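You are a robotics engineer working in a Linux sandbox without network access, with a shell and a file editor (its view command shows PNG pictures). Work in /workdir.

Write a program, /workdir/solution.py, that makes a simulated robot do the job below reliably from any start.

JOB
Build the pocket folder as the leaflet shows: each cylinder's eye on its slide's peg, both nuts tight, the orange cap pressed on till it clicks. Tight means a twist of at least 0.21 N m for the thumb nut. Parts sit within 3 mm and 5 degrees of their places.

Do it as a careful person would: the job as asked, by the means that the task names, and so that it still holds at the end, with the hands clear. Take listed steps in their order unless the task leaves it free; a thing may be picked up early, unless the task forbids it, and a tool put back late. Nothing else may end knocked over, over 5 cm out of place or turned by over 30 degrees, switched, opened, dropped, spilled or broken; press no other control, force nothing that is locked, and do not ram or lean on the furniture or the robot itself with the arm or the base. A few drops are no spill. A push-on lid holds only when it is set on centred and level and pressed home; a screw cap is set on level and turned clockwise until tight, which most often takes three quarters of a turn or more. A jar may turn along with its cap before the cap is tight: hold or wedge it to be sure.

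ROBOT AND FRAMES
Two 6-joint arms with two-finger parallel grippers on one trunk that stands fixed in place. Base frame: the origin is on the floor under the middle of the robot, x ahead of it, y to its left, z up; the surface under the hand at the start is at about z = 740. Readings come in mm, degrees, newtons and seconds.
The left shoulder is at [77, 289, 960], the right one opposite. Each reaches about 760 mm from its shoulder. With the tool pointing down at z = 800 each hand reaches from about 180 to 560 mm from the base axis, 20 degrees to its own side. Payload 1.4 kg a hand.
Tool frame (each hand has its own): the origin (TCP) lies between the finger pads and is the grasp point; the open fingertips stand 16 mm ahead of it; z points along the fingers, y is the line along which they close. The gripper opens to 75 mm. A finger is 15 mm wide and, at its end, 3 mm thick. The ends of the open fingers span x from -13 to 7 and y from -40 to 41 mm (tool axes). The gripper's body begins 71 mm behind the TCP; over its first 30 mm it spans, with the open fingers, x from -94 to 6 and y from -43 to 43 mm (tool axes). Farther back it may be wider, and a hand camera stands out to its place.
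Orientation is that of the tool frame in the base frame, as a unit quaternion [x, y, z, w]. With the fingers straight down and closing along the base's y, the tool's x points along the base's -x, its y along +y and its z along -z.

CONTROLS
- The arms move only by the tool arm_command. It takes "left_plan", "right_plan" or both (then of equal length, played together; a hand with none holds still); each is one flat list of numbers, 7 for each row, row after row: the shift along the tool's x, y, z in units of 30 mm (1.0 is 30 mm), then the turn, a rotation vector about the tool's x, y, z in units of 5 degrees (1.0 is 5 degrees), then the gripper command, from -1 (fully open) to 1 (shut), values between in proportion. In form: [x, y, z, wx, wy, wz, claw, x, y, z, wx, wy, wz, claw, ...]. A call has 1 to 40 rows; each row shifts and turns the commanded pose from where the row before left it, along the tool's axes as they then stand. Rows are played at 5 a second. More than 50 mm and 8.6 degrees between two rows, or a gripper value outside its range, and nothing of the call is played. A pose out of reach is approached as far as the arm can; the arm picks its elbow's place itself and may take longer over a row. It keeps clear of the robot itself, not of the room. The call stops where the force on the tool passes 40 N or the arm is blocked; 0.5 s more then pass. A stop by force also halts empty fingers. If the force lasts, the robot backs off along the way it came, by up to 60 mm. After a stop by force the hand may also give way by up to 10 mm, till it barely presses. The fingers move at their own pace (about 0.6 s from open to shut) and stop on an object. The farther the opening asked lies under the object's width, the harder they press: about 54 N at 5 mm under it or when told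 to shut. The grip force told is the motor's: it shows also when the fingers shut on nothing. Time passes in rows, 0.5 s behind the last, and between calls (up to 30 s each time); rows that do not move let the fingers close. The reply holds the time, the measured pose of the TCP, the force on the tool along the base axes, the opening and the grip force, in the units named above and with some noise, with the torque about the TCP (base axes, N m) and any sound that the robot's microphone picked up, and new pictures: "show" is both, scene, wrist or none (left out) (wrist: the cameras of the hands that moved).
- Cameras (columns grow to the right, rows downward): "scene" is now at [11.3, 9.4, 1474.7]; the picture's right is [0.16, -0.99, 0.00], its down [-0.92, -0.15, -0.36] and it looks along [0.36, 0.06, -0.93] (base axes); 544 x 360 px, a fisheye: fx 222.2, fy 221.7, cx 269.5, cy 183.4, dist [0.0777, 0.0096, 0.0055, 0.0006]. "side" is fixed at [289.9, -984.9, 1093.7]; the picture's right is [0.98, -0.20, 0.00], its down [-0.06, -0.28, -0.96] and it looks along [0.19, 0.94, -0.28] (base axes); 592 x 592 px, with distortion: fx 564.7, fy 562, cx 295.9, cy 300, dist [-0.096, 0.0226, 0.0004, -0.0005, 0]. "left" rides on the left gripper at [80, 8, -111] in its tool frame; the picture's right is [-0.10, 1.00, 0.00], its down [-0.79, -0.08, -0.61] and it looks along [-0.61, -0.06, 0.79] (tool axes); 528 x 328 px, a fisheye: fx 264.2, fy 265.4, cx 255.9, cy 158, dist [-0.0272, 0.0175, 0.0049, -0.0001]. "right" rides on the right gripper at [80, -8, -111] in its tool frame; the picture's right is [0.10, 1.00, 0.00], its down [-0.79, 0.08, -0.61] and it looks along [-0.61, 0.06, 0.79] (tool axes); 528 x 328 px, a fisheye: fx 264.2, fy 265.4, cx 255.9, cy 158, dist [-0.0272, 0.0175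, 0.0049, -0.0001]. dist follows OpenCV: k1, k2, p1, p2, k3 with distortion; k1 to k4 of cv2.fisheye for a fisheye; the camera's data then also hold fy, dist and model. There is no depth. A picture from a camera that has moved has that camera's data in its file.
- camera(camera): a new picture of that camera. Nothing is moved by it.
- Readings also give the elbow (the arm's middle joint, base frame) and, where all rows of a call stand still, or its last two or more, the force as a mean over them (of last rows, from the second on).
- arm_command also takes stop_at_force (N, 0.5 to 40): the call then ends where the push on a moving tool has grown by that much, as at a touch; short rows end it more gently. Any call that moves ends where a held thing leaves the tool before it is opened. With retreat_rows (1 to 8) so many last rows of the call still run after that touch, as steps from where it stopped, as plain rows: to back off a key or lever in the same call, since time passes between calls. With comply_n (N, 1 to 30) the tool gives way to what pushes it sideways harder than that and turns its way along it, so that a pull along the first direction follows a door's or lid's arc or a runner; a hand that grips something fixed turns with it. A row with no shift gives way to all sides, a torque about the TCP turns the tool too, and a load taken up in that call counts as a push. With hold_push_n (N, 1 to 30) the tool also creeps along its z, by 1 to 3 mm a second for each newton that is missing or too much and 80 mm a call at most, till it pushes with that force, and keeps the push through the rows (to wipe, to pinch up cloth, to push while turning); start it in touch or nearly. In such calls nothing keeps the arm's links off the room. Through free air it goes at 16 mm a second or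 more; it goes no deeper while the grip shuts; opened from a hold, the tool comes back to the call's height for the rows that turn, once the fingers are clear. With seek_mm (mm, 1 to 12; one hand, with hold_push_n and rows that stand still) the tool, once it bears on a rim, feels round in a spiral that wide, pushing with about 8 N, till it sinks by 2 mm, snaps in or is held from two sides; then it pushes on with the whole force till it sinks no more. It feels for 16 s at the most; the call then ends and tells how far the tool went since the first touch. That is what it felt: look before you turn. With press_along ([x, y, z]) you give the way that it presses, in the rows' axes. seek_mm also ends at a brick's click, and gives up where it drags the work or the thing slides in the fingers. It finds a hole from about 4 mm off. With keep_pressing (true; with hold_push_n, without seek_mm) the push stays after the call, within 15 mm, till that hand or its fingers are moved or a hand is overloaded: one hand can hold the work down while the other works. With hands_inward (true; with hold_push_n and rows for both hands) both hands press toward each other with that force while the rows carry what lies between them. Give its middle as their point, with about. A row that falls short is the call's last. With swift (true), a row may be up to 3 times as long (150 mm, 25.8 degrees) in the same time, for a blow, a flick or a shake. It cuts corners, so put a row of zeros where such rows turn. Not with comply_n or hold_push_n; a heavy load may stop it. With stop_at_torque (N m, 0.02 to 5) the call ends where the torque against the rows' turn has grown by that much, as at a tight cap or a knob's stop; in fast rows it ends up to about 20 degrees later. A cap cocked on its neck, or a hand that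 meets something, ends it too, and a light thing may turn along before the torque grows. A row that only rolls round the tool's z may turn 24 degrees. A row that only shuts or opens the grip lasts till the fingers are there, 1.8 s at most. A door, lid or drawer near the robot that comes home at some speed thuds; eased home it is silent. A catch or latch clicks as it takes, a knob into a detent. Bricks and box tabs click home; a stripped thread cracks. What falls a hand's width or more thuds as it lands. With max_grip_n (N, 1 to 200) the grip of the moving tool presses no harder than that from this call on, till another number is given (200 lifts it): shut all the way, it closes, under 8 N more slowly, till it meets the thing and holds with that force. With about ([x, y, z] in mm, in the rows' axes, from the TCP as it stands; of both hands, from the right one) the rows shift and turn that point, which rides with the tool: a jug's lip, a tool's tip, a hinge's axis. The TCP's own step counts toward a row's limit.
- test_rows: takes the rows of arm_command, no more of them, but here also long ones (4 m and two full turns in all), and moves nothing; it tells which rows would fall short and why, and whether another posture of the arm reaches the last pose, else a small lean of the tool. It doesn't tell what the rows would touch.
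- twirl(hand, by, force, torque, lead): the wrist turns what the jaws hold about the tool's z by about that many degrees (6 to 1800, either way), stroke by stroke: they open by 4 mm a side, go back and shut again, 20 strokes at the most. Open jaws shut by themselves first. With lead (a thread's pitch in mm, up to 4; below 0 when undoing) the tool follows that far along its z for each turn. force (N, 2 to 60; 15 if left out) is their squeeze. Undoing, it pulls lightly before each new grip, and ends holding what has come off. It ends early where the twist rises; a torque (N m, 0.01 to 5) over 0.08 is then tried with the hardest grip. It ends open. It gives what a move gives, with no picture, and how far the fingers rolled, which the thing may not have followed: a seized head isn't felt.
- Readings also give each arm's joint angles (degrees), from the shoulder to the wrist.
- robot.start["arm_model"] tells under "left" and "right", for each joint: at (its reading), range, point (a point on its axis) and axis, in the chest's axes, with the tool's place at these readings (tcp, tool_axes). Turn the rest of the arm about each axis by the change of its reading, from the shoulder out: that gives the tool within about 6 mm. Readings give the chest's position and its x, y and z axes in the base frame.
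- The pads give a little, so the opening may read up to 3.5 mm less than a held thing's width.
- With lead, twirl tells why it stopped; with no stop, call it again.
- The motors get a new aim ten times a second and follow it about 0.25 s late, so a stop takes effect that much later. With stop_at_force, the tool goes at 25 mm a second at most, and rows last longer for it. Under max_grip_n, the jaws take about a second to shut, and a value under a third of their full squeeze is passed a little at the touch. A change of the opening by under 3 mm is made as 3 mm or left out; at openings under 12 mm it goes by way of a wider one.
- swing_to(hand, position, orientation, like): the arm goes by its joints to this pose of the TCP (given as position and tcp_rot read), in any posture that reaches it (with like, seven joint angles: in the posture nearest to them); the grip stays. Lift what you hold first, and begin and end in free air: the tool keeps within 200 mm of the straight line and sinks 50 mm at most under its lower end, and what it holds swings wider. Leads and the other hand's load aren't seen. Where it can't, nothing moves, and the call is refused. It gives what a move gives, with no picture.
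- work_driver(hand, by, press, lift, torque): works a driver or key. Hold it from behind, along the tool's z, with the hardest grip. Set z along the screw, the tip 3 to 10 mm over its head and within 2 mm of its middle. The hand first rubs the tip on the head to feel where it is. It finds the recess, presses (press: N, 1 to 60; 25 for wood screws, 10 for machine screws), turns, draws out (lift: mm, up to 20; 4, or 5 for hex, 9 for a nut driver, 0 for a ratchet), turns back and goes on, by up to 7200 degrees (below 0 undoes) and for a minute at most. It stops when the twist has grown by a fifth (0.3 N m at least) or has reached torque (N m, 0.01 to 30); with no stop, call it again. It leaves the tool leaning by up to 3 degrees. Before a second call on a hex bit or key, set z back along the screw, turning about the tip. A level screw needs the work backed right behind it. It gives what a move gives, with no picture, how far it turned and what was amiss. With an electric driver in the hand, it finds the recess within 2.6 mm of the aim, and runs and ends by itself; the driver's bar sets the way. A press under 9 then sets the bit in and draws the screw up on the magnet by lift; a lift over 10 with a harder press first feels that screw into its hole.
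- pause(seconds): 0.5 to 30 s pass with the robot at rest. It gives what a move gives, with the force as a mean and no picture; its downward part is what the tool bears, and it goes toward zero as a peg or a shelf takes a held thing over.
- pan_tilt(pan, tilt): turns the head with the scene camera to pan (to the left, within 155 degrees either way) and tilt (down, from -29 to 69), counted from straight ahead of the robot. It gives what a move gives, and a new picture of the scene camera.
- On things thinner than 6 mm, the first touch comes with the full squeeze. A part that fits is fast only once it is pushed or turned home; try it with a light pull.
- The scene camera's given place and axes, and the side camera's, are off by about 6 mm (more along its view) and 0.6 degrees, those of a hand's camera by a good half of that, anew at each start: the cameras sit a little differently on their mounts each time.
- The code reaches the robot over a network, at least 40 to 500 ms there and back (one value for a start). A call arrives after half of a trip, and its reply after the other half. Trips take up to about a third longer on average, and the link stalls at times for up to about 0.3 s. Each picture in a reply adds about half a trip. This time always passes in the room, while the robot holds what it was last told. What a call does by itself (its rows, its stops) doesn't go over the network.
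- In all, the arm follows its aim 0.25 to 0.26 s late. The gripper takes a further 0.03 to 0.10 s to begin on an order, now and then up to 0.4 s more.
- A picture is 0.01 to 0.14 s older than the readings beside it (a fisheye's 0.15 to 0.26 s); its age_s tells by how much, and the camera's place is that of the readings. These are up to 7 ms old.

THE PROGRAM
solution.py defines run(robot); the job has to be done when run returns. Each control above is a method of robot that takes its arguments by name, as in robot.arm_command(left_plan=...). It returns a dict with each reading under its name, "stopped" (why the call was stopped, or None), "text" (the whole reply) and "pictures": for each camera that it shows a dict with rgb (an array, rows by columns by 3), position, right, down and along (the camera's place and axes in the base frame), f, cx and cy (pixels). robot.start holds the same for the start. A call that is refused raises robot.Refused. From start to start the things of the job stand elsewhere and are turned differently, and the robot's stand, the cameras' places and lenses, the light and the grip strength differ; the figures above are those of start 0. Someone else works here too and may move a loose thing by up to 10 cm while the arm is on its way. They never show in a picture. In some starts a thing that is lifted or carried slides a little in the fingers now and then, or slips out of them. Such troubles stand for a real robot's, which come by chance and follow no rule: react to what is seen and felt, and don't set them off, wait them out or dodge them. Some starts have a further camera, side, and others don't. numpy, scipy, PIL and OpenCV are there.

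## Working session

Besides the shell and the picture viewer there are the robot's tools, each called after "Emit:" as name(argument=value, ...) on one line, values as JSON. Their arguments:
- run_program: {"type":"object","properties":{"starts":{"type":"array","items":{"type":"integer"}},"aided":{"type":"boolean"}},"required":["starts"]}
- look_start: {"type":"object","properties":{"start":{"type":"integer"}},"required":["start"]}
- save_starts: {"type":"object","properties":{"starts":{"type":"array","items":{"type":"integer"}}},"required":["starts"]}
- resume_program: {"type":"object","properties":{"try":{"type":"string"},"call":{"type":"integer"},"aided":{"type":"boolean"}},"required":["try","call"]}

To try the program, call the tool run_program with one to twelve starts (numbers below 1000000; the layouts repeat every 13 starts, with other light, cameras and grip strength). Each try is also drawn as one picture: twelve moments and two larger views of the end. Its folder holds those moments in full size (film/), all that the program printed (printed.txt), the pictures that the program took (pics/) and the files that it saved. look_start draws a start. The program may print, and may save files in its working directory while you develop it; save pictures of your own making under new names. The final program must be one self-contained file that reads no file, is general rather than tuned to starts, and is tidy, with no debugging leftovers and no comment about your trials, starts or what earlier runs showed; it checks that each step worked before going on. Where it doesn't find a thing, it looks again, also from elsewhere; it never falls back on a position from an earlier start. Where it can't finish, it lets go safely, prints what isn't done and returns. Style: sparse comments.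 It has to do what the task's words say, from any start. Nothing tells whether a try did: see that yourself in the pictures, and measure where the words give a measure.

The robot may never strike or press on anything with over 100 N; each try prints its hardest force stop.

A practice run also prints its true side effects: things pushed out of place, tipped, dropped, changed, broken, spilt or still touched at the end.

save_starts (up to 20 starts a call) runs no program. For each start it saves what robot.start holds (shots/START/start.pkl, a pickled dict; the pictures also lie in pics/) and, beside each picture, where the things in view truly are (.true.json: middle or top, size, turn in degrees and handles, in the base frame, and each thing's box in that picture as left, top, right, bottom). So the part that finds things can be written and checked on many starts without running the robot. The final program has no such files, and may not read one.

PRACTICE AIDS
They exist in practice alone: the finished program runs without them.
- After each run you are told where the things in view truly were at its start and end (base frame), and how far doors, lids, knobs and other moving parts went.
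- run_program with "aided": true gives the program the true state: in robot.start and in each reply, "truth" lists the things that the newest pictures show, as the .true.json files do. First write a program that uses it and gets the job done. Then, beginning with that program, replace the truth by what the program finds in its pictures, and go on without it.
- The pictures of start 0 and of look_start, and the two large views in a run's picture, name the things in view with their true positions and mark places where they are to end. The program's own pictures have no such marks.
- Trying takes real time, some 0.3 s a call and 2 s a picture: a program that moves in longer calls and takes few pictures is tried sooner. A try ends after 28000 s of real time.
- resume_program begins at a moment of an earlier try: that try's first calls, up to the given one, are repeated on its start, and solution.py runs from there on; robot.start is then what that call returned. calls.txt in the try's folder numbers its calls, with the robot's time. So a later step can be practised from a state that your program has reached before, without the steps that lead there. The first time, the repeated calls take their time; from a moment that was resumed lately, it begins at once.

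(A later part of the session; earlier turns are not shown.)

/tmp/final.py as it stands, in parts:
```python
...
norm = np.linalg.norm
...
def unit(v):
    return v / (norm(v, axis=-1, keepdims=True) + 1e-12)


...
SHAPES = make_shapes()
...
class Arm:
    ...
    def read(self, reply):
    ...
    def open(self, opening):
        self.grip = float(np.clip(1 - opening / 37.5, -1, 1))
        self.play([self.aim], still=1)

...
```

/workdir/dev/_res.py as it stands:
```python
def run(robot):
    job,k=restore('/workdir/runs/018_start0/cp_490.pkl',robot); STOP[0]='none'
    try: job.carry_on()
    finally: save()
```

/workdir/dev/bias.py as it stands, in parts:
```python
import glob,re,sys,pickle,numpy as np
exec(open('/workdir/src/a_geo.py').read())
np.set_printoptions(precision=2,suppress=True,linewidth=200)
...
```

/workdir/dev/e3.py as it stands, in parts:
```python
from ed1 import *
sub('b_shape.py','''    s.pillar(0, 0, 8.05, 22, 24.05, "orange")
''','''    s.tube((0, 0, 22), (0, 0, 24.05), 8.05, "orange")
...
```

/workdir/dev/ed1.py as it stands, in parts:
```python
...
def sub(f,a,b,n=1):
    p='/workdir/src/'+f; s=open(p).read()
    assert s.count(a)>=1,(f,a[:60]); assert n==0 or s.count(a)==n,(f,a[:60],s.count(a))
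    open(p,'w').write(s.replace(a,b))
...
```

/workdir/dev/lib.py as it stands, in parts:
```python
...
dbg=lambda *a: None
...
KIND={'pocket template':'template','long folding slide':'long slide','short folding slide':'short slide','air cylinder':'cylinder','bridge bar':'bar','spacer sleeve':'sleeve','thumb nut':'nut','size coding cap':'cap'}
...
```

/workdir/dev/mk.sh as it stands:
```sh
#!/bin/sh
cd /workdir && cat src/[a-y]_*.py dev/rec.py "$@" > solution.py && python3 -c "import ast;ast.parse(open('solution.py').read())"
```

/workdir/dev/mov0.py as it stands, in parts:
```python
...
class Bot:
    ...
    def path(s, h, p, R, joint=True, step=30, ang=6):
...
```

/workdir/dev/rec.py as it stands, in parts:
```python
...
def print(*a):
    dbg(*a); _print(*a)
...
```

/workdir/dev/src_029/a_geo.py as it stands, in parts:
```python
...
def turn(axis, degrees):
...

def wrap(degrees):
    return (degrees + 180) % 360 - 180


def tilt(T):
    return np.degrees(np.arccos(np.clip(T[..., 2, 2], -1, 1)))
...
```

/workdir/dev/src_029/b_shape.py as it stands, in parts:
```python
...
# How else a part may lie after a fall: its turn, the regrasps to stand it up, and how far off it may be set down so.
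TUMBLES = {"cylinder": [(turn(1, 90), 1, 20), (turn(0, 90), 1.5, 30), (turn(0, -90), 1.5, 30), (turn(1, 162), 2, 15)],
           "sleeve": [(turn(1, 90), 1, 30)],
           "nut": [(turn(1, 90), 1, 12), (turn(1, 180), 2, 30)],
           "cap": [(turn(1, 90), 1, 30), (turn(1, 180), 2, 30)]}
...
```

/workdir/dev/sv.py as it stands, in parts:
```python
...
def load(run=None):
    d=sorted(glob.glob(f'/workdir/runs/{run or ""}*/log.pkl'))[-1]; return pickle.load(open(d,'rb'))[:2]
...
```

View /workdir/v/a.png

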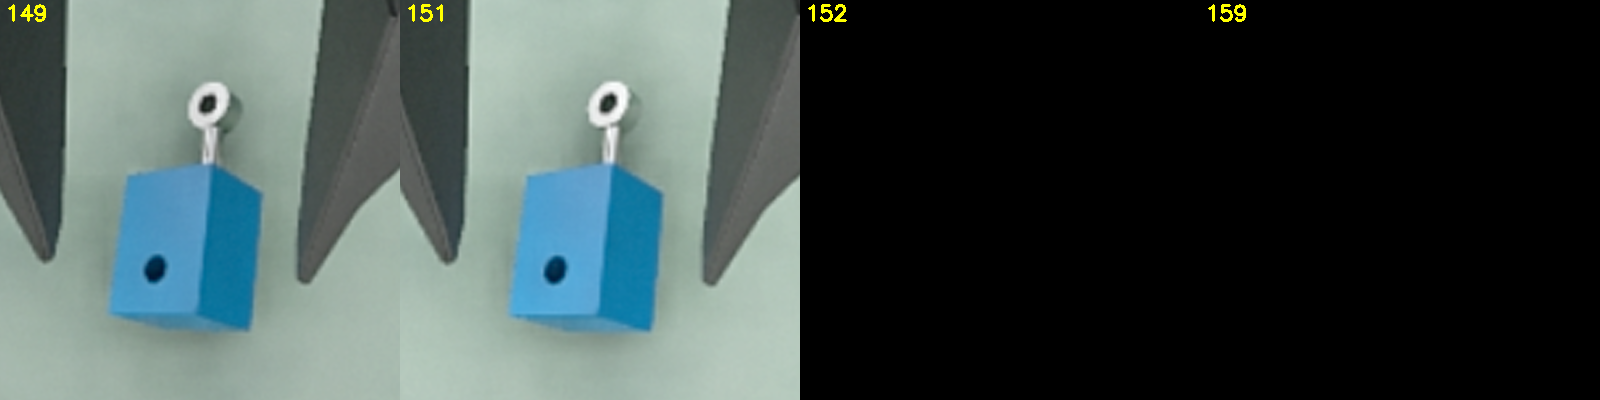

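```bash
cd /workdir/dev; cat > q1.py <<'E'
from sv import *
L,V=load('032_start31')
for n,k,r in L[-30:]:
    for t in r.get('truth',[]):
        if t['name']=='air cylinder' and t['centre'][0]>520 and t['centre'][1]<-190: print({k:v for k,v in t.items() if k!='box'}); break
    else: continue
    break
# stable rests
for kind in ['cylinder','template','long slide','short slide','bar']:
    s=SHAPES[kind]; P=np.vstack(s.corners); H=ConvexHull(P)
    vols=np.array([ConvexHull(c).volume for c in s.corners]); com=(vols[:,None]*s.centres).sum(0)/vols.sum()
    print(kind,'com',com)
    eq=np.unique(H.equations.round(3),axis=0)
    for e in eq:
        n=e[:3]; on=P[np.abs(P@n+e[3])<0.15]
        a=unit(np.cross(n,[.3,.5,.8])); b=np.cross(n,a)
        try: h=ConvexHull(np.c_[on@a,on@b])
        except Exception: continue
        m=-(h.equations@np.r_[com@a,com@b,1]).max()
        if m>-1.5: print('   down',n,'margin',round(m,1),'height',round(-(com@n+e[3]),1),'tilt',round(np.degrees(np.arccos(-n[2]))))
E
python3 q1.py; cat ../src/f_plan.py
```

```text
{'name': 'air cylinder', 'centre': [799.0, -232.0, 757.0], 'size': [73.0, 30.0, 34.0], 'yaw': 46.0, 'tilt': 0, 'foot_top_z': [740.0, 774.0]}
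cylinder com [14.4  -0.   13.25]
   down [ 0. -1.  0.] margin 12.2 height 14.8 tilt 90
   down [ 0.   -0.61  0.79] margin 4.3 height 18.7 tilt 143
   down [-0. -0. -1.] margin 14.8 height 13.3 tilt 0
   down [0.   0.61 0.79] margin 4.3 height 18.7 tilt 143
   down [-0.  1. -0.] margin 12.2 height 14.8 tilt 90
   down [ 0.11 -0.4   0.91] margin -0.4 height 19.5 tilt 155
   down [0.11 0.4  0.91] margin -0.4 height 19.5 tilt 155
   down [0.31 0.   0.95] margin 4.5 height 18.5 tilt 162
   down [1. 0. 0.] margin 12.2 height 22.0 tilt 90
template com [0.   2.84 5.  ]
   down [-0. -0. -1.] margin 59.2 height 5.0 tilt 0
   down [-0. -0.  1.] margin 7.5 height 15.0 tilt 180
long slide com [-1.65  0.    5.23]
   down [-0.33 -0.    0.94] margin 7.4 height 12.3 tilt 161
   down [-0. -0. -1.] margin 24.8 height 5.2 tilt 0
   down [ 0.73 -0.68  0.  ] margin 5.2 height 27.8 tilt 90
   down [0.73 0.68 0.  ] margin 5.2 height 27.8 tilt 90
   down [ 0.88 -0.    0.48] margin 4.0 height 28.5 tilt 118
   down [ 1. -0.  0.] margin 5.2 height 28.1 tilt 90
short slide com [0.85 0.   5.8 ]
   down [-0.33 -0.    0.94] margin 6.7 height 12.6 tilt 161
   down [-0.18 -0.43  0.88] margin -0.9 height 14.3 tilt 152
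   down [-0.18  0.43  0.88] margin -0.9 height 14.3 tilt 152
   down [-0. -0. -1.] margin 20.5 height 5.8 tilt 0
   down [ 0.42 -0.91  0.  ] margin 2.5 height 20.5 tilt 90
   down [ 0.42  0.91 -0.  ] margin 2.5 height 20.5 tilt 90
   down [ 0.88 -0.    0.48] margin 4.5 height 26.0 tilt 118
   down [ 1. -0.  0.] margin 5.8 height 25.6 tilt 90
bar com [ 0.  -0.   4.7]
   down [-1.  0.  0.] margin 4.7 height 111.9 tilt 90
   down [ 0. -1.  0.] margin 4.7 height 11.9 tilt 90
   down [-0. -0. -1.] margin 11.9 height 4.7 tilt 0
   down [0. 0. 1.] margin 11.9 height 4.7 tilt 180
   down [0. 1. 0.] margin 4.7 height 11.9 tilt 90
   down [1. 0. 0.] margin 4.7 height 111.9 tilt 90
# ---------------------------------------------------------------- grasps and routes

ALL_ROUND = tuple(range(0, 360, 10))
# Where to pinch: x, y, height of the fingertips' lowest corner, headings, width, cost.
SITES = {
    "template": [(0, y, 6, (90, 270), 15, abs(y + 5) / 15) for y in (-20, -5, 10)],
    "slide": [(x, 0, 7.5, (0, 180), 21.5, abs(x) / 15) for x in (-4, 6)] + [(5.25, 0, 5.5, (90, 270), 42.3, 0)],
    "cylinder": [(x, 0, z, (0, 180), 29.6, abs(x - 16) / 20 + z / 30) for x in (6, 16, 26) for z in (8, 16)]
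    + [(16.55, -y * k, 5, (90 * k,), 39.7, y / 2) for y in (13, 15) for k in (1, -1)],
    "sleeve": [(0, 0, z, ALL_ROUND, 18, z / 30) for z in (7, 13)],
    "bar": [(x, 0, 2, (0, 180), 23.8, abs(x) / 15) for x in (-30, -15, 0, 15, 30)],
    "nut": [(0, 0, z, ALL_ROUND, 27.2, z / 30) for z in (3.5, 7)],
    "cap": [(0, 0, z, ALL_ROUND, 19.6, z / 30) for z in (7, 13)],
}
# Where to pinch a tumbled part from any side: a point, the line along which the fingers close, width.
TUMBLED_SITES = {
    "cylinder": [((x, 0, z), turn(2, a), 29.6) for x in (8, 16.5, 25) for z in (9, 16) for a in (0, 180)]
    + [((16.55, y, z), turn(2, a), 39.7) for y in (-8, 8) for z in (7, 13) for a in (90, 270)]
    + [((x, y, 12.75), turn(0, a), 25.5) for x in (20, 28) for y in (-5, 5) for a in (90, 270)],
    **{kind: [((0, 0, z), turn(2, a), width) for z in heights for a in range(0, 360, 15)]
       + [((0, 0, length / 2), turn(0, a), length) for a in (90, 270)]
       for kind, heights, width, length in (("sleeve", (7, 14.5), 18, 21.5), ("nut", (6, 9.3), 27.2, 14.8), ("cap", (7, 15), 19.6, 24))},
}
LEANS = np.arange(-15, 56, 5.0)
SPOTS = np.array([planar(x, y, TABLE, yaw) for x in range(270, 600, 35) for y in range(-480, 481, 40) for yaw in range(0, 360, 20)])


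def robot_body():
    s = Shape(20.0)
    s.box(-100, 162, -600, 600, 700, 850, sharp=False)
    for y in 300, -300:
        s.tube((60, y, 850), (60, y, 1010), 72)
    return Thing("robot", np.eye(4), s.finish())


BODY = robot_body()


def outward(arm, place):
    return (place - [60, 300 * arm.side, 0]) * [1, 1, 0]


def pinch(x, y, low, heading, lean):
    drop = 5 * np.cos(np.radians(lean)) + 5 * np.abs(np.sin(np.radians(lean)))
    return shift(x, y, low + drop) @ pointing(heading, lean) @ shift(*-PAD)


@cache
def grasps(kind):
    """Tool poses in the part's frame, with their widths and costs."""
    rows = np.array([(x, y, low, heading, lean, width, cost + (lean / 30) ** 2)
                     for x, y, low, headings, width, cost in SITES[kind.split()[-1]] for heading in headings for lean in LEANS])
    part = [Thing(kind, np.eye(4))]
    rows = rows[[all(clearance(Thing("hand", pinch(*row[:5]), hand_shape(1.0, row[5] + gap)), part, 4.0) > 2 for gap in (14, 26)) for row in rows]]
    return pinch(*rows.T[:5]), rows[:, 5], rows[:, 6]


@cache
def tumbled_grasps(kind):
    rows = [(shift(*point) @ axes @ turn(1, angle) @ shift(*-PAD), width) for point, axes, width in TUMBLED_SITES[kind] for angle in range(0, 360, 10)]
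    part = [Thing(kind, np.eye(4))]
    rows = [(G, width) for G, width in rows if all(clearance(Thing("hand", G, hand_shape(1.0, width + gap)), part, 4.0) > 2 for gap in (14, 26))]
    return np.array([G for G, _ in rows]), np.array([width for _, width in rows])


def grasps_for(part):
    """The grasps that suit the way the part lies."""
    if tilt(part.pose) < 25 or part.kind not in TUMBLES:
        return grasps(part.kind)
    G, widths = tumbled_grasps(part.kind)
    leans, slants = tilt(part.pose @ G @ FLIP), np.abs((part.pose @ G)[:, 2, 1])
    keep = (leans < 66) & (slants < 0.45)
    return G[keep], widths[keep], ((leans / 40) ** 2 + (slants * 6) ** 2 + norm(carry(G, PAD[None])[:, 0] - part.shape.middle, axis=1) / 8)[keep]


def strain(q, elbow):
    """The cost of a posture; infinite where the joints have no room left to correct."""
    room = np.minimum(q - LOW, np.minimum(HIGH, [180, 180, 156, 180, 180, 180]) - q)
    cost = (np.maximum(1 - room / 25, 0) ** 2).sum(-1) * 2 + (np.maximum(60 - q[..., 2], 0) / 12) ** 2
    return np.where((room.min(-1) < 6) | (q[..., 2] < elbow), np.inf, cost)


def reach_cost(arm, poses, rise, elbow=30):
    return np.maximum(strain(arm.joints_for(poses), elbow), strain(arm.joints_for(shift(z=rise) @ poses), elbow))


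def body_room(arm, hand, q, far):
    """The robot stops short of its own body, going by the commanded pose."""
    return clearance(hand.at(forward(arm.side, q)), [BODY], far + arm.shyness) - arm.shyness


def hand_room(arm, pose, opening, obstacles, rises=(0,), floor=1.0):
    hand = Thing("hand", pose, hand_shape(arm.side, opening))
    if hand.bottom < TABLE + floor:
        return 0.0
    room = min(clearance(hand.at(shift(z=rise) @ pose), obstacles + [BODY]) for rise in rises)
    return min(room, body_room(arm, hand, arm.joints_for(pose), 12.0)) if pose[0, 3] < 380 else room


def room_cost(arm, pose, opening, obstacles, least, floor=1.0):
    room = hand_room(arm, pose, opening, obstacles, (0, 12, 25), floor)
    return np.inf if room < least else 4 / room


def cheapest(costs, extra):
    """The index with the least sum of a known cost and one that is dear to work out."""
    best = np.inf, None
    for i in np.argsort(costs, axis=None):
        if costs.flat[i] >= best[0]:
            break
        index = np.unravel_index(i, costs.shape)
        best = min(best, (costs.flat[i] + extra(*index), index), key=lambda pair: pair[0])
    return best


def free_spot(part, scene, hand, lying=np.eye(4), onward=(), away=0):
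    """The cost and pose of a clear place where the hand (arm, grasp, width) can lay the part down.

    If onward hands are given with their costs, one of them has to reach it there.
    """
    hands = [(0, (hand[0], lying @ hand[1], hand[2]))] + list(onward)
    reaches = np.array([cost + reach_cost(arm, SPOTS @ grasp, 30) for cost, (arm, grasp, _) in hands])
    distances = norm(SPOTS[:, :3, 3] - part.middle, axis=1)
    costs = reaches[0] + (reaches[1:].min(0) if onward else 0) + np.where(distances < away, np.inf, distances / 300)
    margin = 22 if tilt(lying) < 5 else 35

    def room(k):
        if clearance(part.at(SPOTS[k] @ lying), scene + [BODY], margin + 3.0) < margin:
            return np.inf
        used = [hands[0]] + ([hands[1 + reaches[1:, k].argmin()]] if onward else [])
        return sum(room_cost(arm, SPOTS[k] @ grasp, width + 14, scene, 6, -2) for _, (arm, grasp, width) in used)

    cost, best = cheapest(costs, room)
    return cost, best and SPOTS[best] @ lying


def landings(kind, G):
    """For each grasp, the cost and the turn of laying the part down so that it comes to rest as nearly upright as can be."""
    leans = np.arange(-30, 61, 5.0)
    poses = pointing(0, leans) @ inv(G)[:, None]
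    lows = (poses[..., 2, :3] @ np.vstack(SHAPES[kind].corners).T).min(-1) + poses[..., 2, 3]
    clear = carry(pointing(0, leans), hand_shape(1.0, 40).cloud)[..., 2].min(-1) - lows > 1
    costs = np.inf
    for rest, regrasps, most in rests(kind):
        off = off_rest(kind, poses, rest)
        costs = np.minimum(costs, np.where(clear & (off < most), 12 * regrasps + (off / 11) ** 2 + (leans / 40) ** 2, np.inf))
    return costs.min(1), poses[np.arange(len(G)), costs.argmin(1)]


def hooks(part, out):
    """The points of the part's upper rims that face outward, with the cost of dragging it by each."""
    points = carry(part.pose, part.shape.edges[:, :3])
    faces = part.shape.edges[:, 6:].reshape(-1, 2, 3) @ part.pose[:3, :3].T
    heights, offsets, facing = points[:, 2] - part.bottom, points - part.middle, faces.sum(1) @ out
    upper = (faces[..., 2].max(1) > 0.9) & (heights > 8) & (facing > 0.6)
    costs = np.abs(np.cross(offsets, out)[:, 2]) / 4 + 6 * (1 - facing) + np.maximum(-offsets @ out, 0) / 2 + heights / 10
    best = []
    for i in np.argsort(costs):
        if upper[i] and all(norm(points[i] - points[j]) > 6 for j in best):
            best.append(i)
    return zip(points[best[:8]], costs[best[:8]])


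def plan_drag(arms, part, scene):
    """An arm, an opening, a pose with the back of the lower finger over the part's far rim, and a free shift inward; or None."""
    arm = min(arms, key=lambda arm: norm(outward(arm, part.middle)))
    out = unit(outward(arm, part.middle))
    touches = []
    for point, cost in hooks(part, out):
        for over, aside, lean, k, opening in product((6, 3, -5), (0, 15, -15), range(40, 71, 5), (1, -1), (0, 30, 60)):
            back = 2, k * (opening / 2 + 2.8 + max(over, 0) / 6), 16 - max(over, 0)
            T = shift(*point + min(over, 0) * out) @ pointing(bearing(out) + aside, lean, 90 * k) @ shift(*-np.array(back))
            touches.append((T, opening, cost + (6 - over) + (lean / 25) ** 2 + abs(aside) / 10 - opening / 60))
    if not touches:
        return None
    poses, openings, costs = map(np.array, zip(*touches))
    drags = np.array([(turn(2, angle) @ np.r_[-length * out, 1])[:3] for angle in range(-30, 31, 15) for length in (20, 40, 60)])
    least = min(6, clearance(part, scene) - 1)
    ways = [[shift(*drag * share) for share in np.linspace(1, 0, int(norm(drag) / 10), endpoint=False)] for drag in drags]
    free = [all(clearance(part.at(step @ part.pose), scene + [BODY]) > least for step in way) for way in ways]
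    drag_costs = np.where(free, 200 / -(drags @ out) + np.abs(np.cross(drags, out)[:, 2]) / 10, np.inf)

    @cache
    def start_room(i):
        return room_cost(arm, poses[i], openings[i], scene + [part.at(shift(z=-5) @ part.pose)], 3, 8)

    def room(i, k):
        if start_room(i) == np.inf:
            return np.inf
        return start_room(i) + max(room_cost(arm, shift(z=-5) @ step @ poses[i], openings[i], scene, 2) for step in ways[k]) * 3

    _, best = cheapest((costs + reach_cost(arm, poses, 30, 22))[:, None] + drag_costs, room)
    return best and (arm, openings[best[0]], poses[best[0]], drags[best[1]])


def route(arm, goal, obstacles, opening=None):
    """Joint waypoints to the goal, raised at the shoulder as far as the hand and its load need."""
    start, end = arm.q, arm.joints_for(goal)
    hand = Thing("hand", None, hand_shape(arm.side, max(arm.opening, opening or 0)))
    loads = [(hand, np.eye(4))] + ([(arm.held, arm.hold)] if arm.held else [])

    def room(q):
        T = arm.place_of(q, 0)
        bodies = [t.at(T @ offset) for t, offset in loads]
        rooms = [min(clearance(b, obstacles + [BODY], 20.0), b.bottom - TABLE) for b in bodies]
        return min(rooms + [body_room(arm, hand, q, 12.0) + 8])

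    rooms = room(start), room(end)
    for lift, fold in (0, 0), (3, 0), (6, 0), (10, 0), (15, 0), (22, 0), (5, -15), (25, 15), (15, -30), (35, 30):
        change = np.array([0, -lift, fold, 0, 0, 0])
        path = [start, start + change, end + change, end] if lift else [start, end]
        samples = np.vstack([np.linspace(a, b, int(np.abs(b - a).max() / 2) + 2) for a, b in zip(path, path[1:])])
        places = arm.place_of(samples, 0)[:, :3, 3]
        needs = np.minimum(19, np.minimum(rooms[0] + norm(places - places[0], axis=1) / 8, rooms[1] + norm(places - places[-1], axis=1) / 8) - 3)
        if all(room(q) > need for q, need in zip(samples, needs)):
            return path[1:-1]
    raise Trouble("no free way for the %s arm" % arm.name)
```

```bash
cd /workdir/dev; cat > q2.py <<'E'
from lib import *
import re
for d in sorted(glob.glob('/workdir/runs/0[12][0-9]_*')+glob.glob('/workdir/runs/03*')):
    if not os.path.exists(d+'/log.pkl') or not os.path.exists(d+'/dbg.txt'): continue
    txt=open(d+'/dbg.txt').read()
    if 'left the tool' not in txt: continue
    L=pickle.load(open(d+'/log.pkl','rb'))[0]
    lines=txt.split('\n'); kind=None; kinds=[]
    for l in lines:
        if l.startswith('PLAN'): kind=l[5:].split(' [')[0]
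        if l.startswith('  !!') and 'left the tool' in l: kinds.append(kind)
    idx=[i for i,(n,k,r) in enumerate(L) if 'left the tool' in (r.get('stopped') or '')]
    for i,kind in zip(idx,kinds):
        r=L[i][2]; h='left' if 'left hand' in r['stopped'] else 'right'; p=np.array(r[h+'_position']); out=None
        for n,k,q in L[i+1:i+14]:
            c=[t for t in q.get('truth',[]) if KIND.get(t['name'])==kind and norm((np.array(t['centre'])-p)[:2])<130]
            if c: t=min(c,key=lambda t:norm((np.array(t['centre'])-p)[:2])); out=(t['centre'],t['tilt']); break
        print(d[14:],i,kind,p.round(),out)
E
python3 q2.py
```

```text
024_start2 49 template [224.   8. 807.] ([218.0, 6.0, 750.0], 0)
024_start3 229 short slide [597.  27. 802.] ([585.0, 23.0, 764.0], 0)
025_start3 59 template [512. -27. 811.] ([515.0, -24.0, 768.0], 4)
025_start6 130 long slide [332.  93. 802.] ([330.0, 90.0, 752.0], 0)
025_start6 209 short slide [301.  56. 796.] ([293.0, 52.0, 752.0], 0)
026_start7 278 short slide [614. 102. 841.] ([630.0, 168.0, 764.0], 0)
028_start2 83 long slide [469.  59. 870.] ([464.0, 126.0, 752.0], 0)
031_start15 190 short slide [653. 376. 812.] ([639.0, 360.0, 752.0], 0)
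031_start15 633 cylinder [ 352. -136.  835.] ([331.0, -162.0, 755.0], 90)
031_start21 388 cylinder [ 717. -321.  917.] ([729.0, -324.0, 777.0], 90)
031_start21 426 cylinder [ 395. -333.  804.] ([401.0, -333.0, 785.0], 90)
032_start27 153 long slide [479. 460. 853.] ([451.0, 495.0, 752.0], 0)
032_start28 45 template [ 444. -109.  850.] ([470.0, -111.0, 767.0], 4)
032_start28 182 short slide [662. 236. 841.] ([662.0, 297.0, 752.0], 0)
032_start28 322 cylinder [ 491. -582.  802.] ([476.0, -565.0, 757.0], 0)
032_start31 333 cylinder [ 532. -178.  837.] ([545.0, -215.0, 756.0], 144)
```

```bash
cd /workdir/dev; cat ed1.py; python3 - <<'E'
from ed1 import *
sub('b_shape.py','''TUMBLES = {"cylinder": [(turn(1, 90), 1, 20), (turn(0, 90), 1.5, 30), (turn(0, -90), 1.5, 30), (turn(1, 162), 2, 15)],
''','''TUMBLES = {"cylinder": [(turn(1, 90), 1, 20), (turn(0, 90), 1.5, 30), (turn(0, -90), 1.5, 30),
                        (turn(1, 162), 2, 15), (turn(0, 143), 2.5, 8), (turn(0, -143), 2.5, 8)],
''')
sub('a_geo.py','''def wrap(degrees):
    return (degrees + 180) % 360 - 180


''','')
E
grep -n "wrap" ../src/*.py *.py | head; cat p7.py | head -60; cat res.sh
```

```text
import re
def sub(f,a,b,n=1):
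    p='/workdir/src/'+f; s=open(p).read()
    assert s.count(a)>=1,(f,a[:60]); assert n==0 or s.count(a)==n,(f,a[:60],s.count(a))
    open(p,'w').write(s.replace(a,b))
def between(f,a,b,new):
    p='/workdir/src/'+f; s=open(p).read(); i=s.index(a); j=s.index(b,i+1) if b else len(s)
    open(p,'w').write(s[:i]+new+s[j:])
d1.py:19:            t=min(parts,key=lambda t:norm(t.middle-f.middle)); d=norm(t.middle-f.middle); dy=wrap(bearing(f.pose[:3,0])-bearing(t.pose[:3,0]))
d1.py:21:            if f.kind=='bar': dy=wrap(2*dy)/2
p3.py:10:            print(s,kind,p.middle,'rel',wrap(bearing(p.pose[:3,0])-az).round(),'reach',picks.min().round(1),'with room',c, sorted(round(clearance(p,[t],99.)) for t in job.scene(p))[:3])
from p1 import *
job=world(4); job.parts=[]
for kind in sys.argv[1:]:
    t0=time.time(); print(kind,len(tumbled_grasps(kind)[0]),f'{time.time()-t0:.1f}s')
    goals=np.vstack([variants(kind,job.plate.pose@seat) for seat in job.todo[kind][-1:]])
    for rest,n,_ in TUMBLES[kind]:
        for yaw in 0,90,200:
          for x,y,z in (380,-250,TABLE),(609,112,DECK),(674,-248,TABLE):
            part=Thing(kind,planar(x,y,z,yaw)@grounded(kind,rest)); job.parts=[part]; out=[]; t0=time.time()
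            for step in range(5):
                cost,hand,goal,direct=job.plan(part,goals)
                if not hand: out.append('FAIL'+(' drag' if plan_drag(job.arms,part,job.scene(part)) else '')); break
                if direct: break
                arm,G,w=hand; out.append(f'{arm.name[0]}{w:.0f} {tilt(part.pose@G@FLIP):.0f}>{tilt(goal@G@FLIP):.0f} t{tilt(goal):.0f} c{cost:.0f}')
                part.pose=shift(*part.at(goal).middle[:2],TABLE)@settled(kind,goal)[0]
            print('  ',rest[2,:3].round(1),yaw,x,f'{time.time()-t0:.0f}s',*out,sep=' | ',flush=True)
#!/bin/sh
# res.sh RUN CALL [STOP]
cd /workdir; d=$(ls -d runs/$1*| head -n1)
cat > dev/_res.py <<F
def run(robot):
    job,k=restore('/workdir/$d/cp_$2.pkl',robot); STOP[0]='$3'
    try: job.carry_on()
    finally: save()
F
dev/mk.sh dev/_res.py; echo $d; date
```

```bash
cd /workdir/dev; echo "wrap=lambda d:(d+180)%360-180" >> lib.py; sed -i 's/for rest,n,_ in TUMBLES\[kind\]:/for rest,n,_ in TUMBLES[kind][int(os.environ.get("FROM",0)):]:/' p7.py; FROM=4 timeout 550 python3 p7.py cylinder; grep CHECKPOINT ../runs/032_start31/dbg.txt
```

```text
cylinder 720 0.6s
   | [ 0.   0.6 -0.8] | 0 | 380 | 4s | r40 33>20 t90 c29 | r40 50>30 t10 c15
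   | [ 0.   0.6 -0.8] | 0 | 609 | 0s | FAIL
   | [ 0.   0.6 -0.8] | 0 | 674 | 0s | FAIL
   | [ 0.   0.6 -0.8] | 90 | 380 | 2s | r40 13>35 t95 c30 | l40 50>30 t10 c16
   | [ 0.   0.6 -0.8] | 90 | 609 | 3s | l40 27>60 t110 c37 | r40 50>30 t10 c15
   | [ 0.   0.6 -0.8] | 90 | 674 | 5s | r40 57>15 t145 c50 | r40 23>30 t90 c30 | r40 50>30 t10 c16
   | [ 0.   0.6 -0.8] | 200 | 380 | 5s | r40 33>20 t90 c29 | r40 50>30 t10 c15
   | [ 0.   0.6 -0.8] | 200 | 609 | 5s | l40 43>10 t90 c31 | r40 50>30 t10 c15
   | [ 0.   0.6 -0.8] | 200 | 674 | 0s | FAIL
   | [ 0.  -0.6 -0.8] | 0 | 380 | 6s | r40 33>20 t90 c29 | l40 50>30 t10 c16
   | [ 0.  -0.6 -0.8] | 0 | 609 | 0s | FAIL
   | [ 0.  -0.6 -0.8] | 0 | 674 | 0s | FAIL
   | [ 0.  -0.6 -0.8] | 90 | 380 | 3s | r40 23>30 t90 c30 | l40 50>30 t10 c16
   | [ 0.  -0.6 -0.8] | 90 | 609 | 5s | l40 33>20 t90 c30 | r40 50>30 t10 c15
   | [ 0.  -0.6 -0.8] | 90 | 674 | 2s | r40 43>10 t90 c30 | r40 50>30 t10 c16
   | [ 0.  -0.6 -0.8] | 200 | 380 | 4s | r40 33>20 t90 c29 | l40 50>30 t10 c16
   | [ 0.  -0.6 -0.8] | 200 | 609 | 3s | l40 27>55 t115 c40 | r40 50>30 t10 c15
   | [ 0.  -0.6 -0.8] | 200 | 674 | 0s | FAIL
CHECKPOINT 34 before template 67s
CHECKPOINT 81 before long slide 149s
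CHECKPOINT 113 before long slide 202s
CHECKPOINT 228 before short slide 402s
CHECKPOINT 272 before short slide 484s
CHECKPOINT 321 before cylinder 569s
CHECKPOINT 371 before cylinder 669s
CHECKPOINT 424 before cylinder 776s
```

```bash
cd /workdir/dev; python3 - <<'E'
from ed1 import *
sub('f_plan.py','''    + [((x, y, 12.75), turn(0, a), 25.5) for x in (20, 28) for y in (-5, 5) for a in (90, 270)],
''','''    + [((x, y, 12.75), turn(0, a), 25.5) for x in (20, 28) for y in (-5, 5) for a in (90, 270)]
    + [((x, 0, 12.75), turn(0, a), 39) for x in (10, 23) for a in (41, 139, 221, 319)],
''')
E
FROM=4 timeout 550 python3 p7.py cylinder; cat ../src/e_arm.py
```

```text
cylinder 1008 0.7s
   | [ 0.   0.6 -0.8] | 0 | 380 | 4s | r39 40>30 t105 c28 | r30 60>30 t0 c14
   | [ 0.   0.6 -0.8] | 0 | 609 | 6s | l39 50>30 t98 c25 | l30 60>30 t0 c14
   | [ 0.   0.6 -0.8] | 0 | 674 | 2s | r39 50>30 t98 c24 | r30 40>45 t5 c15
   | [ 0.   0.6 -0.8] | 90 | 380 | 5s | r39 30>55 t94 c24 | r30 60>30 t0 c14
   | [ 0.   0.6 -0.8] | 90 | 609 | 3s | l40 27>60 t110 c37 | r40 50>30 t10 c15
   | [ 0.   0.6 -0.8] | 90 | 674 | 3s | r40 57>15 t145 c48 | r39 50>30 t98 c24 | r30 60>30 t0 c14
   | [ 0.   0.6 -0.8] | 200 | 380 | 3s | r39 20>60 t98 c25 | r30 60>30 t0 c14
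   | [ 0.   0.6 -0.8] | 200 | 609 | 5s | l40 43>10 t90 c31 | r40 50>30 t10 c15
   | [ 0.   0.6 -0.8] | 200 | 674 | 3s | r39 40>35 t139 c48 | r39 30>55 t94 c24 | r30 60>30 t0 c14
   | [ 0.  -0.6 -0.8] | 0 | 380 | 3s | r39 40>30 t105 c27 | r30 60>30 t0 c14
   | [ 0.  -0.6 -0.8] | 0 | 609 | 5s | l39 50>30 t98 c25 | l30 40>45 t5 c14
   | [ 0.  -0.6 -0.8] | 0 | 674 | 2s | r39 50>30 t98 c24 | r30 60>30 t0 c14
   | [ 0.  -0.6 -0.8] | 90 | 380 | 4s | r39 30>55 t94 c24 | r30 60>30 t0 c14
   | [ 0.  -0.6 -0.8] | 90 | 609 | 5s | l40 33>20 t90 c30 | r40 50>30 t10 c15
   | [ 0.  -0.6 -0.8] | 90 | 674 | 2s | r40 43>10 t90 c30 | r40 50>30 t10 c16
   | [ 0.  -0.6 -0.8] | 200 | 380 | 2s | r39 20>60 t98 c25 | r30 40>45 t5 c14
   | [ 0.  -0.6 -0.8] | 200 | 609 | 3s | l40 27>55 t115 c40 | r40 50>30 t10 c15
   | [ 0.  -0.6 -0.8] | 200 | 674 | 3s | r39 40>35 t139 c48 | r39 30>55 t94 c24 | r30 60>30 t0 c14
# ---------------------------------------------------------------- arms

WEIGHT = {"template": 3.2, "long slide": 1.5, "short slide": 1.2, "cylinder": 0.8, "sleeve": 0, "bar": 1.4, "nut": 0, "cap": 0}
PAD, SIGHT = np.array([2.0, 0, 11]), np.array([-0.61, 0, 0.79])


class Arm:
    """One arm: its readings, a filter for where it truly is, and moves that allow for friction."""

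    # Filter state: joint offsets, sag, backlash, local joint error, base error, tool error, local shift.
    SPREAD = np.r_[[2.5] * 6, 0, 0.1, 0.15, 0.7, 0.7, 0, [0.3] * 6, [0.2] * 6,
                   12, 12, 10, 0.5, 0.5, 0, 0.7, 0.7, 0.7, 0.3, 0.3, 0.3, [0.5] * 3]
    LOCAL = np.r_[18:24, 36:39]
    # Friction holds a joint while its aim lies within BAND of it. WAY is the direction in which it arrives.
    BAND = np.array([0.4, 1.6, 0.85, 0.9, 0.75, 0.6])
    WAY = np.array([1, 1, 1, -1, 1, 1])
    BACK_OFF = np.array([0.7, 2.0, 1.0, 1.5, 1.4, 1.4])
    SHOULDER = np.eye(6)[1]
    STIFFNESS = np.radians([80, 80, 80, 10, 10, 10])

    def __init__(self, robot, name):
        self.robot, self.name, self.side = robot, name, SIDE[name]
        self.x, self.cov = np.zeros(39), sigmas(*self.SPREAD)
        self.slack, self.bias = np.zeros(6), np.array([0, -0.3, -0.2, 0, 0, 0])
        self.q, self.grip, self.mount, self.held, self.synced, self.clicked = None, -1.0, None, None, False, False
        self.shyness = 14.0
        self.read(robot.start)
        self.aim = self.q

    def read(self, reply):
        self.reply = reply
        self.reading = shift(*reply[self.name + "_position"])
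        self.reading[:3, :3] = Rotation.from_quat(reply[self.name + "_tcp_rot"]).as_matrix()
        self.opening, self.torque = reply[self.name + "_grip_width"], reply[self.name + "_ft_torque"]
        self.clicked |= bool(re.search(r"heard:.*(snap|click)", reply.get("text", "")))
        q = np.delete(reply[self.name + "_joint angles"], 2)
        errors = untwist(inv(self.reading) @ forward(self.side, q + np.vstack([np.zeros(6), np.eye(6) * 0.01])))
        errors /= [0.08, 0.08, 0.08, 0.04, 0.04, 0.04]
        J = (errors[1:] - errors[0]).T / 0.01
        q = q - np.linalg.solve(J.T @ J + np.eye(6) / 0.035 ** 2, J.T @ errors[0])
        if self.q is not None:
            keep = np.ones(39)
            keep[self.LOCAL] = np.exp(-(norm(q - self.q) + 0.1) / 40)
            self.x = self.x * keep
            self.cov = self.cov * np.outer(keep, keep) + np.diag((1 - keep ** 2) * self.SPREAD ** 2)
        self.q = q

    def load(self, q):
        """Torques of the arm's own weight and of the held part, in N m."""
        shoulder, elbow, fourth, wrist, tool = links(self.side, q)
        at = [T[..., :3, 3] for T in (shoulder, elbow, fourth, wrist)]
        weights = [(14.7, (at[0] + at[1]) / 2), (9.8, (at[1] + at[2]) / 2), (4.4, at[2]), (3.9, at[3]),
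                   (6.9, (tool @ [-44, 0, -96, 1])[..., :3]), (self.weight, (tool @ np.r_[PAD, 1])[..., :3])]
        axes = [shoulder[..., :3, 1]] * 3 + [wrist[..., :3, 0] * self.side, tool[..., :3, 2] * -self.side]
        torques = np.zeros(np.shape(q))
        for j, (axis, pivot, first) in enumerate(zip(axes, at + at[3:], (0, 1, 3, 4, 5))):
            torques[..., j + 1] = sum(w * (np.cross(c - pivot, -UP) * axis).sum(-1) for w, c in weights[first:]) / 1000
        return torques

    def idle(self, q, push=0.0):
        """The aim that leaves the joints in the middle of their friction while the tool pushes with that force."""
        pads = (forward(self.side, q + np.vstack([np.zeros(6), np.eye(6) * 0.01])) @ np.r_[PAD, 1])[:, :3]
        torques = (pads[1:] - pads[0]) / np.radians(0.01) @ (push + UP * self.weight) / 1000
        return q + self.bias + torques / self.STIFFNESS

    def errors(self, q, slack, x):
        base = shift(60, 300 * self.side, 960)
        joints = x[..., :6] + x[..., 6:12] * self.load(q) + x[..., 12:18] * slack + x[..., 18:24]
        return joints, shift(*x[..., 36:].T) @ base @ twist(x[..., 24:30]) @ inv(base), twist(x[..., 30:36])

    def place_of(self, q, slack, x=None):
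        joints, base, tool = self.errors(q, slack, self.x if x is None else x)
        return base @ forward(self.side, q + joints) @ tool

    @property
    def pose(self):
        return self.place_of(self.q, self.slack)

    @property
    def weight(self):
        return WEIGHT[self.held.kind] if self.held else 0.0

    @property
    def gripping(self):
        return bool(self.held) and self.opening > self.width - 6

    def joints_for(self, T, slack=0):
        _, base, tool = self.errors(self.q, slack, self.x)
        q = true = inverse(self.side, inv(base) @ T @ inv(tool))
        for _ in range(2):
            q = true - self.errors(q, slack, self.x)[0]
        return q

    def camera_slopes(self):
        cameras = self.place_of(self.q, self.slack, self.x + np.vstack([np.zeros(39), np.eye(39) * 0.01])) @ self.mount
        return cameras[0], untwist(inv(cameras[0]) @ cameras[1:]).T / 0.01

    def learn(self, camera, camera_cov):
        """Takes over what a picture told about the camera's place."""
        for final in False, False, True:
            guess, H = self.camera_slopes()
            gain = self.cov @ H.T @ inv(H @ self.cov @ H.T + 1e-8 * np.eye(6))
            self.x = self.x + gain @ untwist(inv(guess) @ camera)
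            if final:
                self.cov = self.cov - gain @ (H @ self.cov @ H.T - camera_cov) @ gain.T
                self.cov = (self.cov + self.cov.T) / 2

    def swing(self, T):
        """Goes by the joints to a pose. This makes the commanded pose known again: it drifts, and a stop of either arm resets it."""
        aim = self.joints_for(T)
        goal = forward(self.side, aim)
        before = self.q
        self.call("swing_to", hand=self.name, position=goal[:3, 3].tolist(), like=np.insert(aim, 2, 0).tolist(),
                  orientation=Rotation.from_matrix(goal[:3, :3]).as_quat().tolist())
        self.aim, self.slack, self.synced = aim, np.clip((self.q - before) / 2, -1, 1), True

    def call(self, control, **options):
        try:
            self.read(getattr(self.robot, control)(**options))
        except self.robot.Refused as refusal:
            raise Trouble("the %s arm refused a move (%s)" % (self.name, refusal))
        return self.reply

    def play(self, aims, pace=1.0, still=1, **options):
        """Commands the joints along straight pieces through the given aims."""
        path = [self.aim]
        for aim in np.clip(aims, LOW + [1, 1, 3, 1, 1, 1], HIGH - 1):
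            poses = forward(self.side, np.linspace(path[-1], aim, 9))
            rates = norm(untwist(inv(poses[:-1]) @ poses[1:]).reshape(8, 2, 3), axis=2) * 8 / [32, 6]
            count = max(rates.max(), np.abs(aim - path[-1]).max() / 8) / pace
            path += list(np.linspace(path[-1], aim, int(count) + 2)[1:])
        path = np.array(path + [path[-1]] * still)
        poses = forward(self.side, path)
        steps = untwist(inv(poses[:-1]) @ poses[1:]) / [30, 30, 30, 5, 5, 5]
        rows = np.c_[steps, np.full(len(steps), self.grip)]
        model = self.q
        for aim in path:
            moved = np.clip(0, aim - self.idle(model) - self.BAND, aim - self.idle(model) + self.BAND)
            model, self.slack = model + moved, np.clip(self.slack + moved * 3, -1, 1)
        for first in range(0, len(rows), 40):
            reply = self.call("arm_command", **{self.name + "_plan": rows[first:first + 40].ravel().tolist()}, **options)
            if reply["stopped"] or "short by" in reply["text"]:
                self.aim, self.synced = self.q, False
                self.shyness += 5 * ("robot's body" in reply["text"])
                raise Trouble("the %s arm fell short: %s" % (self.name, reply["stopped"] or "out of reach"))
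        self.aim = path[-1]

    def reachable(self, T):
        q = self.joints_for(T, self.WAY)
        if (q < LOW + [1, 1, 6, 1, 1, 1]).any() or (q > HIGH - 1).any():
            raise Trouble("a pose is out of the %s arm's reach" % self.name)
        return q

    def aims(self, path, push=0.0):
        """The aims that draw the joints along a path against their friction."""
        pull, last, aims = np.clip(self.aim - self.idle(self.q, push), -self.BAND, self.BAND), self.q, []
        for q in path:
            moving = np.abs(q - last) > 0.2
            pull, last = np.where(moving, self.BAND * np.sign(q - last), pull), np.where(moving, q, last)
            aims.append(self.idle(q, push) + pull)
        return aims

    def move(self, T, via=()):
        self.play(self.aims(list(via) + [self.reachable(T)]), still=2)

    def line(self, start, T):
        count = int(norm(T[:3, 3] - start[:3, 3]) / 6) + 1
        poses = start @ twist(untwist(inv(start) @ T) * np.arange(1, count + 1)[:, None] / count)
        return self.reachable(poses) + self.joints_for(start, self.slack) - self.joints_for(start, self.WAY)

    def glide(self, T, push=0.0):
        """Goes to a pose with the tool in a straight line."""
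        self.play(self.aims(self.line(self.pose, T), push), 0.5)

    def rise(self, height):
        try:
            path = self.line(self.pose, shift(z=height) @ self.pose)
        except Trouble:
            path = [self.raised(self.q, height)]
        self.play(self.aims(path), 0.5)

    def raised(self, q, height):
        """The joints after a turn of the shoulder alone that lifts the tool by so much."""
        z = forward(self.side, np.array([q, q - self.SHOULDER]))[:, 2, 3]
        return q - self.SHOULDER * height / (z[1] - z[0])

    def arrive(self, q, gain):
        """Backs every joint off and comes down on q, so that friction and backlash repeat."""
        aim, back = self.idle(q) + self.WAY * self.BAND, self.WAY * self.BACK_OFF
        start = aim - back - 2 * self.WAY * self.BAND
        ramp = [np.where(self.SHOULDER, *shares) for shares in ((1, 0.7), (0.65, 0.25), (0.3, 0), (0, 0))]
        self.play([np.where(self.SHOULDER, start, self.aim), start, start] + [aim - back * share for share in ramp], 1.4)
        if np.abs(q - self.q).max() > 7:
            self.aim, self.synced = self.q, False
            raise Trouble("the %s arm strayed from its aim" % self.name)
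        self.bias = np.clip(self.bias + gain * np.clip(q - self.q, -1.5, 1.5), -2.5, 2.5)

    def hover(self, T, tolerance=2.0):
        for attempt in range(int(6 / tolerance)):
            self.arrive(self.reachable(T), 0.5 if attempt else 0.9)
            if norm((self.pose - T)[:2, 3]) < tolerance:
                return

    def landing(self, T):
        """The joints at which a turn of the shoulder alone brings the tool to the height of the pose."""
        return self.raised(self.q, (T - self.pose)[2, 3])

    def landing_miss(self, T, points):
        return norm((carry(self.place_of(self.landing(T), self.slack), points) - carry(T, points))[:, :2], axis=1).max()

    def poise(self, T, height, points, tolerance):
        """Hovers so that the shoulder alone will land the points (tool frame) where the pose has them."""
        for attempt in range(12):
            self.arrive(self.raised(self.reachable(T), height), 0.35)
            dbg('    poise', round(self.landing_miss(T, points), 2), self.raised(self.reachable(T), height) - self.q)  #D
            if self.landing_miss(T, points) < tolerance * (1 + attempt / 8):
                return

    def dip(self, depth):
        """Lowers the tool by the shoulder alone; tells whether it got so far."""
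        goal, z = self.raised(self.q, -depth), self.pose[2, 3] - depth
        for extra in 0, 0.3, 0.6:
            self.play([self.idle(goal) + self.BAND * [0.4, 1, 0.6, 0.3, 0.4, 0.4] + extra * self.SHOULDER], 0.2)
            if self.pose[2, 3] < z + 1.5:
                return True
        return False

    def press(self, force):
        """Bears straight down on what the tool touches."""
        self.play([self.idle(self.q, -UP * force) + self.BAND * [0, 1, 0.6, 0, 0, 0]], 0.3)

    def wiggle(self, force, size):
        """Eases off and bears down again while the wrist strains to and fro."""
        idle, phase = self.idle(self.q), np.linspace(0, np.pi, 25)[:, None]
        bearing_down = self.idle(self.q, -UP * force) + self.BAND * [0, 1, 0.6, 0, 0, 0] - idle
        self.play(idle + bearing_down * (0.2 - 0.8 * np.cos(phase)) + np.sin(phase * [0, 0, 0, 10, 8, 6]) * size)

    def relax(self):
        self.play([self.idle(self.q)])

    def open(self, opening):
        self.grip = float(np.clip(1 - opening / 37.5, -1, 1))
        self.play([self.aim], still=1)

    def shut(self, force=200):
        self.grip = 1.0
        self.play([self.aim], still=2, max_grip_n=force)

    def let_go(self, opening):
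        self.relax()
        self.open(opening)
        self.rise(40)
        self.synced = False

    def picture(self):
        """A picture with the hand masked out, and the doubt about the camera's place."""
        view = View(self.robot.camera(camera=self.name)["pictures"][self.name])
        if self.mount is None:
            fingers = Thing("fingers", self.reading, finger_outline(self.opening))
            fit(view, sigmas(2, 2, 4.5, 0.3, 0.3, 0.3), [fingers], {})
            self.mount = inv(self.reading) @ view.pose
        view.pose, H = self.camera_slopes()
        hand = Thing("hand", self.pose, hand_shape(self.side, self.opening + 1))
        view.free &= ~grown(view.silhouette(hand, ("finger", "body")), 2)
        return view, H @ self.cov @ H.T

    def faces(self, thing):
        to = thing.middle - (self.pose @ [80, 0, -111, 1])[:3]
        return norm(to) < 480 and unit(to) @ self.pose[:3, :3] @ SIGHT > 0.45

    def slip_doubt(self, scale):
        """How far the held thing may have moved between the pads, in its own frame."""
        fall, depth = np.r_[self.pose[2, :3], 0, 0, 0] * scale, np.r_[SIGHT, 0, 0, 0] * (self.held.kind not in ROUND)
        change = frame_change(inv(self.hold) @ shift(*PAD))
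        return change @ (sigmas(0.1, 0.4, 0.1, 0.6, 0.5 + scale, 0.6) + np.outer(fall, fall) + np.outer(depth, depth)) @ change.T
```

```bash
cd /workdir; dev/res.sh 032_start31 424; grep -n "PLAN\|CHECK\|SEATED\|Trying" runs/032_start31/dbg.txt | sed -n 1,40p | cut -c1-170
```

```text
runs/032_start31
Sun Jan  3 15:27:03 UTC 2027
41:CHECKPOINT 34 before template 67s
42:PLAN template [261.75 103.19 750.  ] 7.9 left False 5.0 15.0 [ 35.  35. 114.  38.  86.  32.] [ 47.  30. 123.  32.  93. -64.]
50:PLAN template [270.73 119.38 750.  ] 1.3 left True 15.0 15.0 [ 36.  24. 130.  25.  74. -74.] [26. 59. 63. 48. 96. 25.]
68:SEATED template True True [-0.26  0.36  0.38  0.28 -0.3   0.23] [(506, 80, 762, -90, 0)]
69:CHECKPOINT 81 before long slide 149s
70:PLAN long slide [472.91 530.85 752.1 ] 1.2 left True 10.0 42.3 [-30.  62.  60.  58.  99.  67.] [15. 53. 74. 46. 92. 14.]
91:SEATED long slide True True [ 0.43 -0.4  -0.    0.05  0.98 -0.29] [(491, 171, 764, 90, 0)]
92:CHECKPOINT 113 before long slide 202s
145:PLAN long slide [607.97 508.88 752.1 ] 10.3 left False 50.0 42.3 [-13.  67.  63.  14. 124.  33.] [-19.  53.  93. -13.  82.  -7.]
153:PLAN long slide [588.31 480.56 752.1 ] 2.7 left True 30.0 42.3 [-18.  65.  58.  30.  85.  -9.] [ 39.  58.  68.  33. 107.  34.]
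171:SEATED long slide True True [ 0.54 -0.64  0.58 -0.08  0.33 -0.07] [(491, -11, 764, -90, 0)]
172:CHECKPOINT 228 before short slide 402s
173:PLAN short slide [470.6  399.13 752.1 ] 4.3 left True 35.0 42.3 [ -5.  57.  72.  65. 123. 108.] [ 13.  64.  57.  38.  63. -46.]
209:SEATED short slide True True [ 0.49  0.28  0.8  -0.39  0.5   0.29] [(586, 123, 764, 26, 0)]
210:CHECKPOINT 272 before short slide 484s
211:PLAN short slide [590.33 318.36 752.1 ] 11.9 left False 25.0 21.5 [-2. 63. 59. 35. 88. -3.] [ -4.  53.  77.  56. 114.  96.]
218:PLAN short slide [479.33 358.83 752.1 ] 5.1 left True 35.0 21.5 [-17.  54.  78.  56.  55. -99.] [26. 62. 62. 23. 89. -0.]
236:SEATED short slide True True [ 0.76 -0.04  0.05 -0.02 -0.5  -0.11] [(586, 37, 764, -26, 0)]
237:CHECKPOINT 321 before cylinder 569s
238:PLAN cylinder [ 536.67 -317.14  756.85] 1.5 right True 10.0 29.6 [ -2.  58.  67.  49.  82. -51.] [ 29.  60.  61.  55.  80. -62.]
245:Trying again: the right arm fell short: stopped in row 7 (right hand): the held thing left the tool; the commanded pose is now the measured one.
251:PLAN cylinder [ 498.49 -144.12  756.85] 2.4 right True 10.0 29.6 [  19.   59.   65.   60.   80. -112.] [ 29.  60.  61.  55.  80. -62.]
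277:SEATED cylinder True True [ 0.73  0.34  0.66 -0.16 -0.21  0.06] [(491, -58, 769, -89, 0)]
278:CHECKPOINT 371 before cylinder 669s
282:PLAN cylinder [ 630.94 -200.13  756.85] 10.4 right False 50.0 29.6 [  2.  67.  59.  21.  50. -46.] [ 26.  29. 134.  -1.  42. -66.]
294:PLAN cylinder [304.87 -77.65 756.85] 1.4 left True 0.0 29.6 [ 56.  61.  62.  60.  89. -25.] [ 14.  53.  76.  54.  89. -76.]
317:SEATED cylinder True True [-0.1  -0.62  0.03 -0.43  0.19  0.15] [(492, 218, 769, 91, 0)]
318:CHECKPOINT 424 before cylinder 776s
319:PLAN cylinder [ 539.94 -223.83  754.8 ] 15.8 right False 40.0 39.7 [  8.  40. 118. -27.  95.   3.] [ 6. 52. 94. 62. 77. 22.]
323:PLAN cylinder [ 548.03 -211.15  754.8 ] 26.8 right False 90.0 25.5 [ 16.  56.  75.  35. 127.  65.] [ 23.  61.  73.  43. 119. -99.]
330:PLAN cylinder [ 534.67 -214.82  754.8 ] 26.8 right False 90.0 25.5 [ 19.  67.  56.  62. 109. -81.] [ 17.  39. 130. -43. 104.  10.]
334:PLAN cylinder [ 537.25 -217.39  756.85] 12.3 right False 5.0 29.6 [ 4. 63. 58. 60. 95. 84.] [14. 50. 83. 45. 94. 54.]
342:PLAN cylinder [ 534.84 -214.92  754.8 ] 26.7 right False 90.0 25.5 [ 19.  66.  56.  61. 109. -82.] [ 18.  39. 130. -43. 104.  10.]
346:PLAN cylinder [ 536.12 -217.35  759.63] 23.4 right False 130.0 29.6 [ 15.  63.  58.  61. 121.  92.] [ 25.  58.  75.  56. 118. -74.]
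353:PLAN cylinder [ 535.38 -214.92  754.8 ] 26.8 right False 90.0 25.5 [ 19.  67.  56.  62. 109. -81.] [ 18.  39. 130. -43. 104.  10.]
360:PLAN cylinder [ 535.09 -215.12  754.8 ] 26.8 right False 90.0 25.5 [ 19.  67.  56.  62. 109. -81.] [ 18.  39. 130. -43. 104.  10.]
367:PLAN cylinder [ 535.4  -215.04  754.8 ] 26.9 right False 90.0 25.5 [ 19.  67.  55.  62. 109. -81.] [ 18.  39. 130. -43. 104.  10.]
371:PLAN cylinder [ 537.17 -217.49  756.85] 12.3 right False 5.0 29.6 [ 4. 63. 58. 59. 95. 84.] [14. 50. 83. 45. 93. 54.]
379:PLAN cylinder [ 534.88 -215.01  754.8 ] 26.8 right False 90.0 25.5 [ 19.  67.  56.  61. 109. -81.] [ 18.  39. 130. -43. 104.  10.]
386:PLAN cylinder [ 535.46 -215.14  754.8 ] 26.9 right False 90.0 25.5 [ 19.  67.  55.  62. 109. -81.] [ 18.  39. 130. -43. 104.  10.]
```

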